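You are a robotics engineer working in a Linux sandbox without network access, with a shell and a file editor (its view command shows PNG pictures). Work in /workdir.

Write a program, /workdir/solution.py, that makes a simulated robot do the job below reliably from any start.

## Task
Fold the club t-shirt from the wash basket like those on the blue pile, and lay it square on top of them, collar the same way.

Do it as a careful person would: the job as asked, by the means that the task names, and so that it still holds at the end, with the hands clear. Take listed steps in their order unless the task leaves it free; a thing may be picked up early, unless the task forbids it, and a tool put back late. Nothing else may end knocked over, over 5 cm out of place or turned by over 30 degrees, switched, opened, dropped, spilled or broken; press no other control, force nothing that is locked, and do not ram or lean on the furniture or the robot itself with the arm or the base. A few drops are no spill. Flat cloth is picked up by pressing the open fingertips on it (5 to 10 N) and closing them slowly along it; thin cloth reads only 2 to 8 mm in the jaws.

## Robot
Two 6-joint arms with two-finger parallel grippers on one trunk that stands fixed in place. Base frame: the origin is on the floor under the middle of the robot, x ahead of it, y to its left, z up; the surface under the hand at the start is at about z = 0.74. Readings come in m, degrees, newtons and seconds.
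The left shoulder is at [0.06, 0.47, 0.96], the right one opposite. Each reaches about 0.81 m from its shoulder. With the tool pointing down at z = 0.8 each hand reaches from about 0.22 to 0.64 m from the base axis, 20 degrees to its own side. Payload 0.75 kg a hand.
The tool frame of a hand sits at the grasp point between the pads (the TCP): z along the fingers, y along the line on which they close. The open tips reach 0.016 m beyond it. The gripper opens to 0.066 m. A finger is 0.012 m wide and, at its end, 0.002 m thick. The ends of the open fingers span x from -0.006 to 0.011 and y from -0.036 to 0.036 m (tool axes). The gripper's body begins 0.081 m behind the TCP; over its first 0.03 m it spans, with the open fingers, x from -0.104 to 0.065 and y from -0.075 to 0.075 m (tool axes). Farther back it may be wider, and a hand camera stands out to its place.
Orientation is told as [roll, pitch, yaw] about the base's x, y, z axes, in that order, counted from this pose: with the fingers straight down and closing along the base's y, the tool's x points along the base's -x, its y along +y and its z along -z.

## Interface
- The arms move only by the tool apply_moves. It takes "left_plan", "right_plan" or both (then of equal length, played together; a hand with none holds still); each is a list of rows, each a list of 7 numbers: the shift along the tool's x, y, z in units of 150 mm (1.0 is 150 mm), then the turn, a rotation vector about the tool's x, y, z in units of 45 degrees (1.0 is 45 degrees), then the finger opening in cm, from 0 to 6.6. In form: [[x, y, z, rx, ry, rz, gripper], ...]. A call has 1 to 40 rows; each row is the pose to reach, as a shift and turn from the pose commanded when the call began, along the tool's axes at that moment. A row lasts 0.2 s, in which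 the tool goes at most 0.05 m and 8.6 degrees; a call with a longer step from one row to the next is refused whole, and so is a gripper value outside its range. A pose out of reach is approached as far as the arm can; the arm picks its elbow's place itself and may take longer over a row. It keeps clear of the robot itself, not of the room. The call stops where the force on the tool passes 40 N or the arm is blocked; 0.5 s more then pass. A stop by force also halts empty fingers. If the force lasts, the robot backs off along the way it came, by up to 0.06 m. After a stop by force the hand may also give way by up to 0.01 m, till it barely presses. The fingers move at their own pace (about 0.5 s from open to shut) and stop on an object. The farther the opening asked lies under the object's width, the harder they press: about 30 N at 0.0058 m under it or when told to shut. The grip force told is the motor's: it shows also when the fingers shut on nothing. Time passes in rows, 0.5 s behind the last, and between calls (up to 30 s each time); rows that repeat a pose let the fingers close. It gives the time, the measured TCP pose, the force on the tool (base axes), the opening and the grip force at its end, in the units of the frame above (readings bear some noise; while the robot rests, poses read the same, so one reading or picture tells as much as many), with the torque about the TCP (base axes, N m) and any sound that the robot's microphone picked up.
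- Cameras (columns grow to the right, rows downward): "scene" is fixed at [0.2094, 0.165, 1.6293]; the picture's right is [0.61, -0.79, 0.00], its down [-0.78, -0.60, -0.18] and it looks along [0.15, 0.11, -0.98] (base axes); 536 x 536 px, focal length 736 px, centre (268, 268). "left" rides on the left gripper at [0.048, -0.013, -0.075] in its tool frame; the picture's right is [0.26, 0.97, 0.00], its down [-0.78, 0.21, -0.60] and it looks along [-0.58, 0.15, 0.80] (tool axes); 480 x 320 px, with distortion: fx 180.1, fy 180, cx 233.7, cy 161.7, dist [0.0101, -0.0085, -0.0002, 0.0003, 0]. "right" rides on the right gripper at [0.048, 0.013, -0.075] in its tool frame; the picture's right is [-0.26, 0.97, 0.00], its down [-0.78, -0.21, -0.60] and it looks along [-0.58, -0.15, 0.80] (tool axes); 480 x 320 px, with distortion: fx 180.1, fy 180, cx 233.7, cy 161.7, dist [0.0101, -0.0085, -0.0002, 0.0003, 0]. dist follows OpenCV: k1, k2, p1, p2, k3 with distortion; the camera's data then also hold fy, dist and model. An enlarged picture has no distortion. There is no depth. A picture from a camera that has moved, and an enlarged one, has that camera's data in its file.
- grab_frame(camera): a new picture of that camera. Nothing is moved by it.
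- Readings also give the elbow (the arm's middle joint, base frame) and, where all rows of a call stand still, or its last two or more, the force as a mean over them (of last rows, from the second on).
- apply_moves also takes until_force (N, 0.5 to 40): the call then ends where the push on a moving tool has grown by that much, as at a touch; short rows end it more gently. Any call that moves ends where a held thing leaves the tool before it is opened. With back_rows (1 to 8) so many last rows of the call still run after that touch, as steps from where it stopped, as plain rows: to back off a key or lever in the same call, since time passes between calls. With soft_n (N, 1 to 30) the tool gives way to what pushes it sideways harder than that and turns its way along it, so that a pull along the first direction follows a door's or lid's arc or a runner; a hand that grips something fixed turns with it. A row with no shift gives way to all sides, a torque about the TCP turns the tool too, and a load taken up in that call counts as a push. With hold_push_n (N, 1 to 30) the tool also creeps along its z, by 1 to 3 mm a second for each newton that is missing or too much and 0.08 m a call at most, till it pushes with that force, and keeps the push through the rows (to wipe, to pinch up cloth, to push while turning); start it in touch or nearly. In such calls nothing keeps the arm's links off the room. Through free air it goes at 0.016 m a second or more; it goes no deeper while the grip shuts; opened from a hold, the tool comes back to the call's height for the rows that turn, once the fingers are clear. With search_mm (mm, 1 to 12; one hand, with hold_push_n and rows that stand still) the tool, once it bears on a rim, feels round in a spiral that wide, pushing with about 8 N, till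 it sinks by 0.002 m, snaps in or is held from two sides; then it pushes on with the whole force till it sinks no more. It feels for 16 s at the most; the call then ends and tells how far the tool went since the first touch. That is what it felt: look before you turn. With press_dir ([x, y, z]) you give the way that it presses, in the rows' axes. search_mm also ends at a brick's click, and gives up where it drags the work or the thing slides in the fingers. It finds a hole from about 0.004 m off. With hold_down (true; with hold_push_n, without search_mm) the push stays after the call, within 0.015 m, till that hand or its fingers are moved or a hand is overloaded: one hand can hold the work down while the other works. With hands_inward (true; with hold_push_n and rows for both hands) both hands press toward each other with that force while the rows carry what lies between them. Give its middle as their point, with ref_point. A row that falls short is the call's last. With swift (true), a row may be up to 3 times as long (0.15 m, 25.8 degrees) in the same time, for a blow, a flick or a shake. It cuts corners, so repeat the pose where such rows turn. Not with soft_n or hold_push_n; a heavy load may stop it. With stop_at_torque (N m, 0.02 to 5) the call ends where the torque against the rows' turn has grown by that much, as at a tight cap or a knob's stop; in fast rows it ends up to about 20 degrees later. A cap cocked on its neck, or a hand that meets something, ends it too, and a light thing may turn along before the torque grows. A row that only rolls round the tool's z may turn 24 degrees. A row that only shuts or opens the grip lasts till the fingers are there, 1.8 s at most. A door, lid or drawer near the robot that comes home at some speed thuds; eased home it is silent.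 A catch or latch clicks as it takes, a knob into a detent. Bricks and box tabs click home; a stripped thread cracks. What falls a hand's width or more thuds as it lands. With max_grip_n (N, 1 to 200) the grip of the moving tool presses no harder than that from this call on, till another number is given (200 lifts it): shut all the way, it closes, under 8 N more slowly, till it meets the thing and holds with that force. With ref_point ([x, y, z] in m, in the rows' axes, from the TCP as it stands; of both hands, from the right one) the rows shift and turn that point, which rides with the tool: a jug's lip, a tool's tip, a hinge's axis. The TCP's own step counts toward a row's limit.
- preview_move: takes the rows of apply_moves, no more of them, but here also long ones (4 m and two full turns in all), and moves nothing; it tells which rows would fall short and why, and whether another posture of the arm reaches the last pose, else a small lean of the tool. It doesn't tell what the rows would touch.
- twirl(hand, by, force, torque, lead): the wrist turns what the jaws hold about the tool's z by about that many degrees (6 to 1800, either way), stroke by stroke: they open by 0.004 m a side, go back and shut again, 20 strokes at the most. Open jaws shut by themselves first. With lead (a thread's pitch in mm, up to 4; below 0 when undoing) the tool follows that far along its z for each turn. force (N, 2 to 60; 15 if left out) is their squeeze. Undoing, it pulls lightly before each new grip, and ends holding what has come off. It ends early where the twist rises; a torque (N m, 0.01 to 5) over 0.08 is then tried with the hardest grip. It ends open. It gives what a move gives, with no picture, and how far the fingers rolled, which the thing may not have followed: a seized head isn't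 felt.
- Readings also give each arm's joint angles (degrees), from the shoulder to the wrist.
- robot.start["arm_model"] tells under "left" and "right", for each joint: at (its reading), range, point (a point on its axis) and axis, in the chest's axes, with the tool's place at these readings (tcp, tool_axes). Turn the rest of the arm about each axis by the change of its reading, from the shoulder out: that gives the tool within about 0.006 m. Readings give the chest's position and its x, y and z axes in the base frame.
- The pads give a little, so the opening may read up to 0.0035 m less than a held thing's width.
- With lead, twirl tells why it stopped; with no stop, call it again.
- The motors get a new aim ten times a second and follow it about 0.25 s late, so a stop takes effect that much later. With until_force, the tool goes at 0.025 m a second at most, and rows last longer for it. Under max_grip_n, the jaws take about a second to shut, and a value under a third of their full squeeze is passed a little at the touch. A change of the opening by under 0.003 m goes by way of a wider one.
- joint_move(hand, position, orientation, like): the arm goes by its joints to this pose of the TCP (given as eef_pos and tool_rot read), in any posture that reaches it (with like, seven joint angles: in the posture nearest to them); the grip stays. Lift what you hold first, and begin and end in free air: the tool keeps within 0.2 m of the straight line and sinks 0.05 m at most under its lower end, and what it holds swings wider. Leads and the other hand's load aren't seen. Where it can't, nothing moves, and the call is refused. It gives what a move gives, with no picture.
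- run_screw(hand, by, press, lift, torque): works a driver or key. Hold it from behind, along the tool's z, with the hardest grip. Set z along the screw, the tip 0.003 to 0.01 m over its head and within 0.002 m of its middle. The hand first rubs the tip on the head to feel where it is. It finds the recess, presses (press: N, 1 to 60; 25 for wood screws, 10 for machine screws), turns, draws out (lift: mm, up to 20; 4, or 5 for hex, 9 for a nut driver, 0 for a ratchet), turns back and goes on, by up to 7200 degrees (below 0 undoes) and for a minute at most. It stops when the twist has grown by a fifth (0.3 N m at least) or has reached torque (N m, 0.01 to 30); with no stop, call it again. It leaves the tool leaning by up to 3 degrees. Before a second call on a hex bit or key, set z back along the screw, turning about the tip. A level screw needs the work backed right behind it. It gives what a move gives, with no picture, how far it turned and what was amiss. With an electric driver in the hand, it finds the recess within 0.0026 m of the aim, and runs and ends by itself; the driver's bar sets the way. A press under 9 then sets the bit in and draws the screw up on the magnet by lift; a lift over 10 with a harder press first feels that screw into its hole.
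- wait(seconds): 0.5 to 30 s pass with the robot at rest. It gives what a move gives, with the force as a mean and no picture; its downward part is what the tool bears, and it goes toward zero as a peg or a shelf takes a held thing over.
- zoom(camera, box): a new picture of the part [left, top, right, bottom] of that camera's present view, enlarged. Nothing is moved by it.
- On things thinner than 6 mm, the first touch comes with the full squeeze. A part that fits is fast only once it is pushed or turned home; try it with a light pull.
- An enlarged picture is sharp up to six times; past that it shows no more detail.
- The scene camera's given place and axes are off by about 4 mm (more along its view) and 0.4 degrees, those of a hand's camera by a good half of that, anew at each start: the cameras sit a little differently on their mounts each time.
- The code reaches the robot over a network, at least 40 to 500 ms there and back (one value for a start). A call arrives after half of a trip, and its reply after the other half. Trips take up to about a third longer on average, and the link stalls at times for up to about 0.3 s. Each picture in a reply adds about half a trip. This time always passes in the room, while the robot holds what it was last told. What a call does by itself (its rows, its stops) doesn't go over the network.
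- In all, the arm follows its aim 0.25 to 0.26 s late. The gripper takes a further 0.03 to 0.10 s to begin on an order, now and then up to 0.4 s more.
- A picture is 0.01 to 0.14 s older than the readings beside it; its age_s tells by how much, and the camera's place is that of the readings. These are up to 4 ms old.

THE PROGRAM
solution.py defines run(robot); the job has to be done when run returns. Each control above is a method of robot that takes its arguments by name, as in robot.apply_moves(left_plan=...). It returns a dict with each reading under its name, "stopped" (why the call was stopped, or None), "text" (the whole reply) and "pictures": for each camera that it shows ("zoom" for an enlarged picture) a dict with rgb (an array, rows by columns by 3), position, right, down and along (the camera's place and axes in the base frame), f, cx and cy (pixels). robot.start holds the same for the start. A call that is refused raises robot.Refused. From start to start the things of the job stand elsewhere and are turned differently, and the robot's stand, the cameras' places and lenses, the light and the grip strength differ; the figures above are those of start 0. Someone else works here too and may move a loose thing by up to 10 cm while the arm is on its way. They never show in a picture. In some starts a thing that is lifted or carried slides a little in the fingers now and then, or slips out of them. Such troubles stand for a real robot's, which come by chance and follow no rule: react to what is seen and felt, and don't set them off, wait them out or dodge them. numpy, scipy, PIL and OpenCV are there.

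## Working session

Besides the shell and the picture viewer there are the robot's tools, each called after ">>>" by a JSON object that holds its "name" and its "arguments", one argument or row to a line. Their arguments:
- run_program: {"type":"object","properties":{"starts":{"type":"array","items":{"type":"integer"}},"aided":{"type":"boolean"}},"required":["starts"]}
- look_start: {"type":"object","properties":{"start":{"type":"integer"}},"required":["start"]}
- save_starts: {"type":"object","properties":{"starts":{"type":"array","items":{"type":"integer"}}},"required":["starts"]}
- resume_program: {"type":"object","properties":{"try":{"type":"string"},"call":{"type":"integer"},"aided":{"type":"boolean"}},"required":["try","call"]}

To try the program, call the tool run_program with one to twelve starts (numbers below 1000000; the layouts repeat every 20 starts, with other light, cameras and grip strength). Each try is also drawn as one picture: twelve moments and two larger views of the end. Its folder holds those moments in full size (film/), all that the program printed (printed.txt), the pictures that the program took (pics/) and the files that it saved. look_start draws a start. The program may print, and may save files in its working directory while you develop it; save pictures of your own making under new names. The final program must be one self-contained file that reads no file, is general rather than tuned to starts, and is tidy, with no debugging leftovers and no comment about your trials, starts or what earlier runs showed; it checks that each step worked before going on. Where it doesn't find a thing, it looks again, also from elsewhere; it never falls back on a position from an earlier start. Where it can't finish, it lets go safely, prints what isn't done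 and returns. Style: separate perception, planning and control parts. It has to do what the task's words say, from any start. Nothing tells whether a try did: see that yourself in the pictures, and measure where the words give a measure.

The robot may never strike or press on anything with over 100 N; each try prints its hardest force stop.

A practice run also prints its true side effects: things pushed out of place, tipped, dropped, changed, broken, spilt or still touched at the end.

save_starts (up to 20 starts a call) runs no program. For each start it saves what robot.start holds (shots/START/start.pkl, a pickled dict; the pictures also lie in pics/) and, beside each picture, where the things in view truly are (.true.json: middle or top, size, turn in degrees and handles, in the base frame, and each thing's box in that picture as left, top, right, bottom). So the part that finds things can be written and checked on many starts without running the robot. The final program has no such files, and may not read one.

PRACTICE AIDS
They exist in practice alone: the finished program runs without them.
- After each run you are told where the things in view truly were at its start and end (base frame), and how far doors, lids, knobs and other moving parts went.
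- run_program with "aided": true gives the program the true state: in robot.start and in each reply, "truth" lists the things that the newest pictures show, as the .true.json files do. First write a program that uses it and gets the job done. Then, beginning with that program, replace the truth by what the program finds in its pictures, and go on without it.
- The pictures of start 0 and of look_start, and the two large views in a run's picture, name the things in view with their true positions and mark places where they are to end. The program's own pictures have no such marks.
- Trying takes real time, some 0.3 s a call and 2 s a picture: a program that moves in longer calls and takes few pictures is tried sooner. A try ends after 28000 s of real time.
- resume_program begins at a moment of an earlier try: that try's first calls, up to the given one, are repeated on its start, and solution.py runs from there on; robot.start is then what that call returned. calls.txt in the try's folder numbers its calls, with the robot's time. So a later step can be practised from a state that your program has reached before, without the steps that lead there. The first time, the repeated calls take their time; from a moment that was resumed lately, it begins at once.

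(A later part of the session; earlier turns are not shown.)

View /tmp/m249.png

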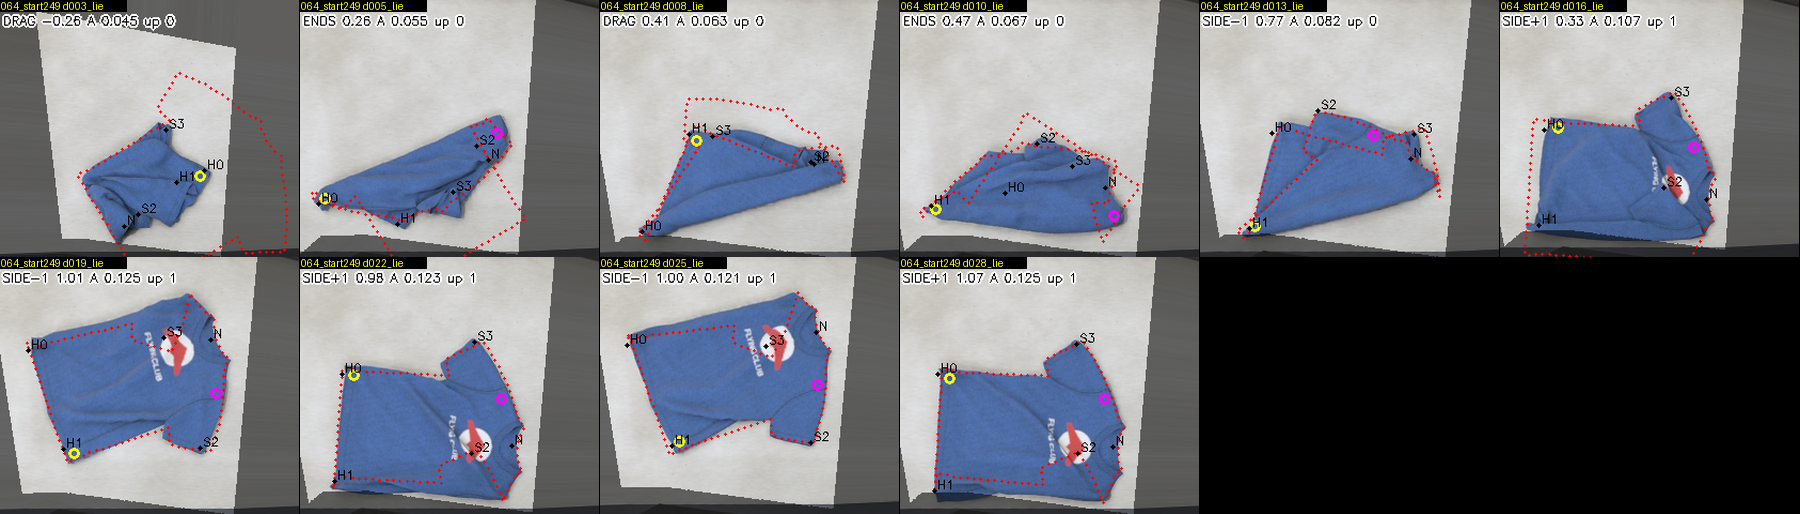

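View /tmp/m250.png

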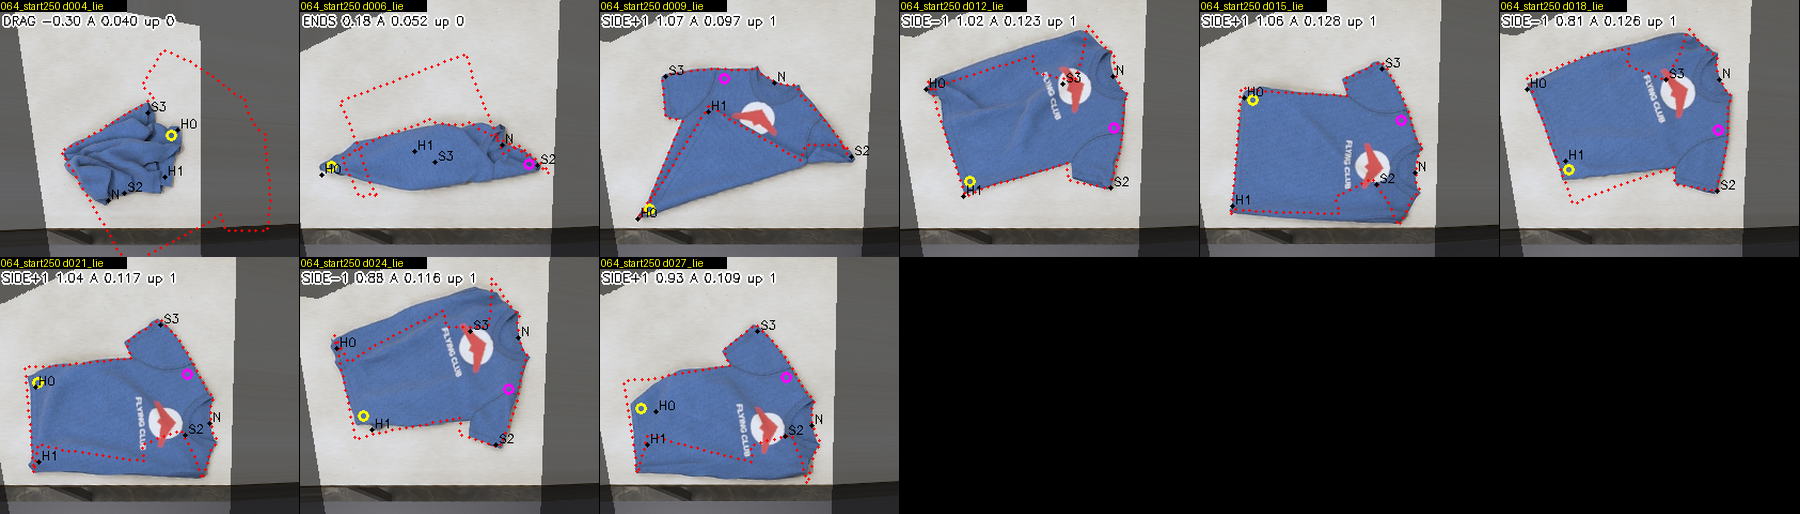

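View /tmp/m255.png

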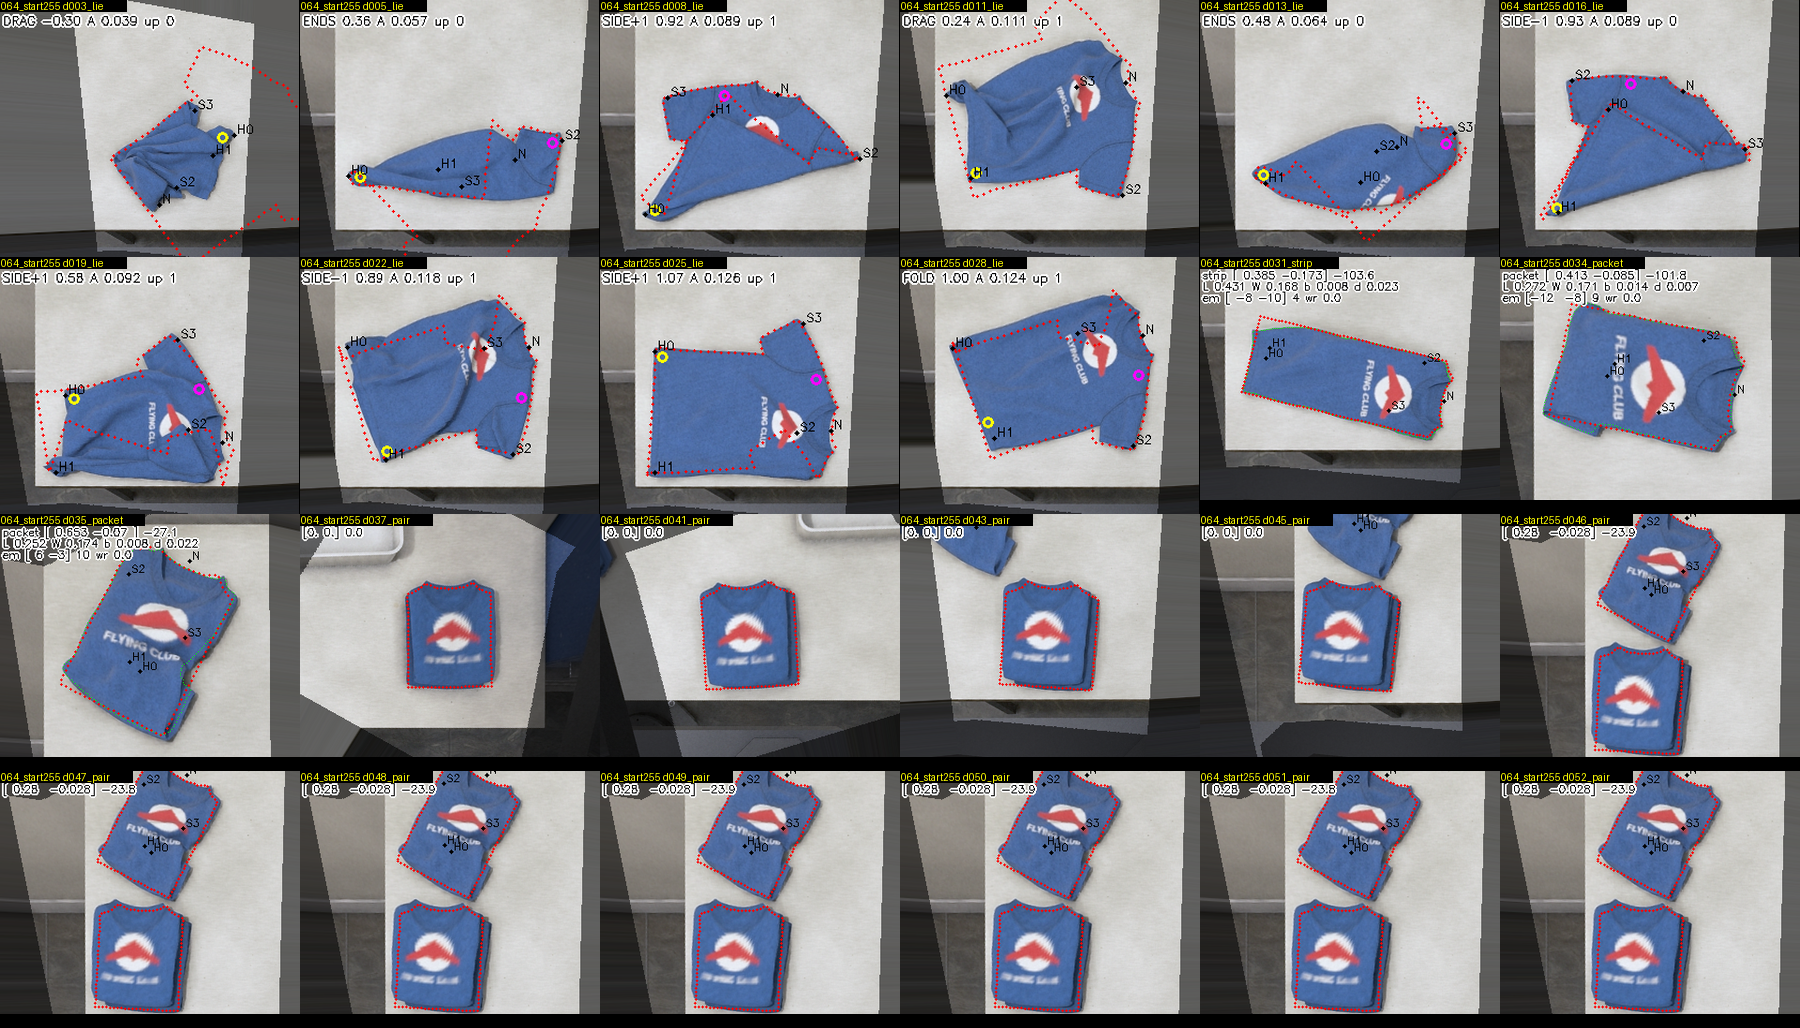

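```bash
cd /workdir && d=runs/064_start255; sed -n '/STEP stage at 39/,/STEP fetch_pile at 44/p' $d/log.txt | grep -v -e regis -e follow | cut -c1-130; sed -n '/STEP tidy_up at 54/,$p' $d/log.txt | grep -v -e regis -e follow -e TRUE | cut -c1-150 | head -90
```

```text
STEP stage at 390.6
  393.5 l [0.25 0.6  1.07] e[-1  3 -5] F[0 1 1] tilt 0 gap 36.1 q[-35 -24 112   0  92  -5] t2
  393.5 r [ 0.109 -0.275  1.459] e[ 3 -1 -1] F[ 0 -1 -3] tilt 61 gap 66.0 q[ 69 -18  30   6 108 140] t2
FOLDED |packet [ 0.413 -0.085] -101.8|L 0.272 W 0.171 b 0.014 d 0.007|em [-12  -8] 9 wr 0.0 TRUE [[0.416, -0.023, 0.741], [0.433, 
NOTE askew 1.3, sticking out 1.1, wrong length 1.2
  398.8 r [ 0.426 -0.024  0.876] e[-1 -5 -9] F[-3 -4  0] tilt 0 gap 66.0 q[ 50  54  40   0  88 132] t2
  400.1 r [ 0.426 -0.024  0.806] e[ 1 -3 -4] F[0 0 0] tilt 0 gap 66.0 q[ 50  58  45   0  78 132] t1
  401.3 r [ 0.425 -0.022  0.789] e[ 2 -4 -5] F[0 0 1] tilt 0 gap 66.0 q[ 50  60  45   0  76 132] t4
  402.7 r [ 0.424 -0.02   0.775] e[ 2 -5 -4] F[ 1 -1  2] tilt 0 gap 65.9 q[ 51  60  46   0  74 133] t13
  403.8 r [ 0.424 -0.02   0.772] e[ 2 -4 -3] F[-1 -1  3] tilt 0 gap 65.9 q[ 51  61  46   0  74 133] t10
  404.8 r [ 0.424 -0.02   0.769] e[ 2 -5 -2] F[-2 -2  6] tilt 0 gap 65.9 q[ 51  61  46   0  74 133] t7
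  409.4 r [ 0.601 -0.046  0.769] e[-9  4 -3] F[-4 -3  6] tilt 38 gap 66.0 q[ 43  63  50 -24  34  38] t43
  411.0 r [ 0.612 -0.055  0.879] e[ -6  -3 -35] F[0 0 0] tilt 38 gap 66.0 q[ 41  57  46 -18  46  29] t19
STEP stage at 411.0
  413.8 r [ 0.109 -0.275  1.459] e[ 3  4 -7] F[ 0  0 -2] tilt 61 gap 66.0 q[ 74 -20  36   1 104 141] t3
FOLDED |packet [ 0.653 -0.07 ] -27.1|L 0.252 W 0.174 b 0.008 d 0.022|em [ 6 -3] 10 wr 0.0 TRUE [[0.597, -0.056, 0.741], [0.611, -0
NOTE askew 1.5, not square 1.4
  418.7 r [ 0.283 -0.603  1.466] e[ 5  0 -3] F[-1  0 -3] tilt 65 gap 66.0 q[-30 -13  31   0  98 163] t2
FOLDED |pile [ 0.431 -0.886] 0.8|L 0.223 W 0.177 b 0.002 d 0.010|em [1 2] 1 wr 0.0 
PILE 
STEP fetch_pile at 418.7
PILE seen [ 0.432 -0.883] 0.6 
  427.9 r [ 0.433 -1.005  0.912] e[  1   5 -13] F[-2  2  0] tilt 21 gap 66.0 q[ -53   56   32   -6   72 -142] t4
  429.3 r [ 0.433 -1.005  0.842] e[ 0  5 -8] F[ 1 -1  0] tilt 21 gap 66.0 q[ -53   57   42   -6   60 -141] t2
shift right [-0.    -0.008] 0.009
  431.4 r [ 0.433 -1.013  0.801] e[ 0  5 -8] F[0 0 0] tilt 21 gap 66.0 q[ -54   63   40   -6   58 -141] t1
  432.4 r [ 0.433 -1.013  0.777] e[-1  5 -9] F[-1  0  0] tilt 21 gap 66.0 q[ -54   65   40   -6   56 -141] t1
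  433.6 r [ 0.433 -0.973  0.775] e[-10   0 -21] F[ 3 -4  0] tilt 13 gap 66.0 q[ -53   65   41   -5   64 -141] t1
  434.7 r [ 0.444 -0.932  0.784] e[ -7   4 -23] F[ 4 -5 -1] tilt 6 gap 66.0 q[ -50   63   44   -3   70 -148] t2
  436.1 r [ 0.44  -0.892  0.787] e[ -8   1 -12] F[-2  4  2] tilt 6 gap 66.0 q[ -50   63   41    3   83 -152] t2
  437.3 r [ 0.432 -0.853  0.776] e[-4 -9  0] F[ 2 -6  9] tilt 16 gap 65.9 q[ -50   62   44    7   87 -152] t2
  438.5 r [ 0.423 -0.814  0.764] e[ -4 -18  13] F[  2 -10  16] tilt 24 gap 65.9 q[ -50   59   50   11   89 -152] t2
  439.7 r [ 0.415 -0.775  0.76 ] e[ -4 -26  18] F[  4 -12  23] tilt 24 gap 65.9 q[ -48   51   66   12   80 -152] t1
  441.0 r [ 0.407 -0.736  0.76 ] e[ -2 -28  18] F[  3 -12  25] tilt 24 gap 65.9 q[ -46   45   78   13   74 -152] t1
  442.3 r [ 0.387 -0.698  0.76 ] e[ 11 -44  21] F[-1  2  1] tilt 20 gap 66.0 q[ -45   40   86   15   68 -148] t2
TEXT ["right joints allow a turn about the tool's z of: [320.0, -20.0]", 'stops so far: 1, the hardest at 40 N', 'stopped in row 2
SETBACK stopped in row 2 (right hand): the force on the tool passed its limit at 40 N (the readings are from after the stop); the 
  443.3 r [ 0.398 -0.742  0.791] e[-2  2 -9] F[ 0  0 -2] tilt 20 gap 66.0 q[ -45   40   86   15   69 -149] t1
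  445.1 r [ 0.398 -0.742  0.911] e[ -2   1 -13] F[ 1  0 -2] tilt 20 gap 66.0 q[ -45   30   81   14   85 -145] t1
STEP fetch_pile at 445.1
STEP tidy_up at 544.3
PILE seen [ 0.375 -0.03 ] -5.5 [0.365, -0.229, 0.75] -4 [0.369, -0.207, 0.771] -4
  577.2 l [0.386 0.091 0.907] e[ -8  10 -13] F[-3  2  0] tilt 24 gap 66.0 q[ 42  23  93  24  54 -67] t3
  578.4 l [0.386 0.091 0.837] e[-2  5 -6] F[0 0 1] tilt 24 gap 66.0 q[ 41  30  96  28  44 -72] t1
shift left [-0.018  0.018] 0.051
  580.5 l [0.386 0.109 0.794] e[-5  3 -6] F[0 0 1] tilt 24 gap 66.0 q[ 40  34 100  33  38 -80] t2
  581.5 l [0.386 0.109 0.77 ] e[-5  4 -6] F[ 0 -1  1] tilt 24 gap 66.0 q[ 40  37 100  35  36 -83] t1
  582.6 l [0.383 0.059 0.77 ] e[ -9   9 -11] F[-2  2  0] tilt 24 gap 66.0 q[ 45  41  92  32  37 -74] t1
  583.8 l [0.368 0.026 0.775] e[ -8  12 -11] F[-2  3  2] tilt 24 gap 66.0 q[ 50  41  91  27  33 -58] t4
  585.0 l [ 0.36  -0.01   0.775] e[-3 11 -8] F[-2  4  5] tilt 24 gap 66.0 q[ 54  43  85  18  32 -37] t7
  586.2 l [ 0.367 -0.043  0.772] e[ 1 11 -3] F[-2  7 10] tilt 24 gap 66.0 q[ 56  48  75  15  36 -33] t9
  587.4 l [ 0.374 -0.076  0.767] e[6 9 2] F[-2  8 14] tilt 24 gap 65.9 q[ 57  55  62  12  42 -28] t5
  588.8 l [ 0.392 -0.108  0.762] e[-2 13  4] F[ 1 -4  0] tilt 30 gap 66.0 q[ 55  60  54  22  42 -42] t8
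TEXT ["left joints allow a turn about the tool's z of: [130.0, -210.0]", 'stops so far: 2, the hardest at 40 N', 'stopped in row 2 (left hand): the fo
SETBACK stopped in row 2 (left hand): the force on the tool passed its limit at 40 N (the readings are from after the stop); the commanded pose is now
  589.8 l [ 0.39  -0.095  0.776] e[-2  3 -8] F[ 2 -4 -2] tilt 30 gap 66.0 q[ 55  60  54  21  42 -42] t1
  591.6 l [ 0.39  -0.095  0.896] e[ -3   5 -15] F[-1  0  0] tilt 30 gap 66.0 q[ 56  50  50  17  56 -35] t1
STEP tidy_up at 591.6
ANCHOR left 592.6 None [ -1.   3. -10.] 0.937480889477058
  595.7 l [0.25 0.6  1.07] e[ 4  1 -1] F[0 1 2] tilt 0 gap 36.0 q[-34 -23 112   0  92  -5] t2
  599.6 r [ 0.209 -0.258  1.466] e[ 5 -2 -4] F[ 1 -1 -2] tilt 65 gap 66.0 q[ 51 -14  32   3  98 162] t1
  603.3 r [ 0.309 -0.4    1.466] e[ 5  0 -2] F[0 0 3] tilt 65 gap 66.0 q[ 13 -13  31   3  97 162] t2
  606.9 r [ 0.304 -0.556  1.466] e[ 8  0 -4] F[ 0  0 -2] tilt 65 gap 66.0 q[-19 -13  32   0  97 163] t1
  611.0 r [ 0.216 -0.263  1.466] e[ 7 -1 -1] F[-1 -1 -4] tilt 65 gap 66.0 q[ 49 -12  30   3  99 162] t2
  614.8 r [ 0.109 -0.275  1.459] e[ 5 -1 -1] F[-1  1  0] tilt 61 gap 66.0 q[ 65 -18  31  10 107 140] t1
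FOLDED |pile [ 0.538 -0.148] 15.9|L 0.488 W 0.173 b 0.088 d 0.086|em [-1 25] -32 wr 0.0 
PILE [0.377, -0.028, 0.771] -5 [0.372, -0.047, 0.75] -5
SETBACK [ 0.51 -0.06  0.76] is out of reach
STEP tidy_up at 614.8
  621.0 r [ 0.229 -0.274  1.466] e[ 2 -1  0] F[ 0 -1  2] tilt 65 gap 66.0 q[ 46 -13  29   4  99 162] t1
  624.6 r [ 0.309 -0.4    1.466] e[ 6 -3 -1] F[-1  0 -5] tilt 65 gap 66.0 q[ 11 -12  29   4  99 162] t1
  628.2 r [ 0.304 -0.556  1.466] e[6 4 2] F[0 0 1] tilt 65 gap 66.0 q[-18 -11  27  -1 100 163] t1
  632.3 r [ 0.216 -0.263  1.466] e[ 8 -1 -3] F[0 0 1] tilt 65 gap 66.0 q[ 49 -13  32   4  97 162] t1
  636.0 r [ 0.109 -0.275  1.459] e[ 5  2 -3] F[ 0  0 -2] tilt 61 gap 66.0 q[ 66 -19  32   9 106 140] t1
FOLDED |pile [ 0.537 -0.148] 16.1|L 0.489 W 0.174 b 0.088 d 0.086|em [-2 25] -32 wr 0.0 
PILE [0.377, -0.028, 0.771] -5 [0.372, -0.047, 0.75] -5
SETBACK [ 0.51 -0.06  0.76] is out of reach
STEP tidy_up at 636.0
  642.1 r [ 0.229 -0.274  1.466] e[ 4 -1 -4] F[-1 -1 -2] tilt 65 gap 66.0 q[ 45 -14  32   4  98 161] t1
  645.7 r [ 0.309 -0.4    1.466] e[ 3  1 -3] F[0 1 0] tilt 65 gap 66.0 q[ 14 -13  31   2  98 162] t1
  649.2 r [ 0.304 -0.556  1.466] e[ 6 -2 -4] F[0 0 2] tilt 65 gap 66.0 q[-21 -14  33   2  96 162] t1
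  653.4 r [ 0.216 -0.263  1.466] e[ 9 -2 -4] F[ 0  0 -1] tilt 65 gap 66.0 q[ 48 -14  33   5  97 162] t1
  657.2 r [ 0.109 -0.275  1.459] e[ 6  1 -3] F[ 0  0 -3] tilt 61 gap 66.0 q[ 66 -18  32   9 107 140] t1
FOLDED |pile [ 0.537 -0.148] 16.1|L 0.489 W 0.173 b 0.088 d 0.086|em [-2 24] -33 wr 0.0 
PILE [0.377, -0.028, 0.771] -5 [0.372, -0.047, 0.75] -5
SETBACK [ 0.51 -0.06  0.76] is out of reach
STEP tidy_up at 657.2
STEP return_basket at 657.2
  661.6 r [ 0.317 -0.506  1.466] e[ 7  2 -3] F[0 0 2] tilt 65 gap 66.0 q[ -8 -13  32   1  97 163] t1
basket 0.72 Place(xy=array([ 0.695, -0.633]), yaw=0)
  667.6 r [ 0.582 -0.633  0.912] e[ 1  3 -5] F[0 0 0] tilt 0 gap 50.0 q[ -17   44   52    0   85 -107] t2
  668.8 r [ 0.582 -0.633  0.842] e[ 0  3 -4] F[0 0 0] tilt 0 gap 50.0 q[ -17   47   59    0   75 -107] t1
  671.2 r [ 0.582 -0.636  0.786] e[ 1  3 -7] F[2 0 8] tilt 0 gap 2.5 q[ -17   52   61    0   68 -108] t1
  676.5 r [ 0.362 -0.07   0.786] e[ 42 -33  -6] F[15 -4  0] tilt 0 gap 6.5 q[ 48  43  79  -3  57 -21] t16
  679.4 r [ 0.362 -0.07   0.906] e[  53  -42 -122] F[ 3 -1  1] tilt 3 gap 34.1 q[ 46  42  79  -3  57 -22] t16
TEXT ["right hand out of reach, approached as far as the arm can: row 1 (row 1: the arm can't take that pose from this posture; short by 0.0 m and 4.0
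SETBACK a pose was out of reach
  680.5 r [ 0.416 -0.112  0.794] e[-9 11 -6] F[19  2  0] tilt 3 gap 32.5 q[ 48  42  80  -5  57 -15] t1
  682.5 r [ 0.416 -0.112  0.914] e[ -11   14 -125] F[2 0 0] tilt 5 gap 40.2 q[ 49  42  80  -5  56 -15] t2
TEXT ["right hand out of reach, approached as far as the arm can: row 1 (row 1: the arm can't take that pose from this posture; short by 0.0 m and 4.0
  683.4 r [ 0.405 -0.098  0.799] e[-8  5 -3] F[16  2 -1] tilt 5 gap 38.9 q[ 50  40  82  -6  55 -10] t1
  685.2 r [ 0.405 -0.098  0.919] e[-45  19 -15] F[ 0  0 -1] tilt 5 gap 40.4 q[ 54  31  76  -4  73 -11] t2
STEP return_basket at 685.2
ANCHOR right 686.2 None [-3. -4. -9.] 1.4357059511419157
  688.9 r [ 0.109 -0.275  1.459] e[2 3 0] F[-1 -1 -2] tilt 61 gap 66.0 q[ 72 -17  28   3 108 140] t3
basket 0.72 Place(xy=array([ 0.522, -0.078]), yaw=20)
  694.0 r [ 0.416 -0.117  0.912] e[-2 -3 -3] F[-1 -1  0] tilt 0 gap 50.0 q[ 45  32  72   0  76 -65] t3
  695.2 r [ 0.416 -0.117  0.842] e[-1 -3 -4] F[0 0 0] tilt 0 gap 50.0 q[ 45  37  77   0  66 -65] t1
  697.4 r [ 0.418 -0.114  0.786] e[ 0 -3 -4] F[0 0 6] tilt 0 gap 2.5 q[ 45  43  78   0  59 -65] t2
  699.6 r [ 0.364 -0.065  0.786] e[ 19 -19  -4] F[ 4 -2  1] tilt 0 gap 7.4 q[ 51  43  78  -2  59 -21] t2
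  702.8 r [ 0.364 -0.065  0.906] e[ -1  -8 -23] F[ 0  0 -1] tilt 0 gap 34.9 q[ 53  35  72   0  76 -19] t3
STEP return_basket at 702.8
  705.5 r [ 0.109 -0.275  1.459] e[ 3  1 -3] F[ 0 -1 -3] tilt 61 gap 65.9 q[ 70 -19  32   5 107 140] t3
basket 0.78 Place(xy=array([ 0.481, -0.036]), yaw=28)
  710.7 r [ 0.381 -0.089  0.912] e[-3  2 -3] F[0 1 1] tilt 0 gap 49.9 q[ 50  32  73   0  76 -68] t4
  711.9 r [ 0.381 -0.089  0.842] e[-3  0 -5] F[0 1 1] tilt 0 gap 49.9 q[ 50  37  79   0  65 -68] t1
  714.1 r [ 0.384 -0.089  0.787] e[-2  1 -3] F[-1 -1  6] tilt 0 gap 2.5 q[ 50  42  80   0  58 -68] t3
  716.6 r [ 0.365 -0.068  0.787] e[ 18 -12  -3] F[8 0 1] tilt 0 gap 6.5 q[ 51  43  78  -1  58 -21] t4
  719.2 r [ 0.365 -0.068  0.907] e[ -1  -5 -22] F[ 0  0 -2] tilt 0 gap 35.3 q[ 53  36  71   0  76 -19] t4
STEP return_basket at 719.2
  721.9 r [ 0.109 -0.275  1.459] e[ 1  1 -2] F[0 0 2] tilt 61 gap 66.0 q[ 76 -18  32   0 107 141] t4
basket 0.68 Place(xy=array([ 0.496, -0.07 ]), yaw=10)
  726.9 r [ 0.384 -0.09   0.912] e[-1 -4 -4] F[0 0 0] tilt 0 gap 50.0 q[ 49  32  73   0  76 -50] t4
  728.0 r [ 0.384 -0.09   0.842] e[ 1 -4 -4] F[0 0 0] tilt 0 gap 50.0 q[ 49  37  78   0  66 -50] t2
  730.1 r [ 0.384 -0.086  0.786] e[ 0 -4 -5] F[-1  0  7] tilt 0 gap 2.5 q[ 50  43  79   0  59 -50] t4
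  732.1 r [ 0.362 -0.064  0.786] e[-3 -6 -5] F[-2 -3  4] tilt 0 gap 2.5 q[ 53  43  78   0  60 -19] t3
  734.5 r [ 0.362 -0.064  0.906] e[ -3  -5 -24] F[ 0  0 -1] tilt 0 gap 34.6 q[ 53  36  71   0  76 -19] t3
STEP return_basket at 734.5
  737.1 r [ 0.109 -0.275  1.459] e[-1  5 -5] F[-1 -1 -3] tilt 61 gap 65.5 q[ 80 -19  33  -4 106 142] t3
basket 0.63 Place(xy=array([ 0.471, -0.097]), yaw=-16)
```

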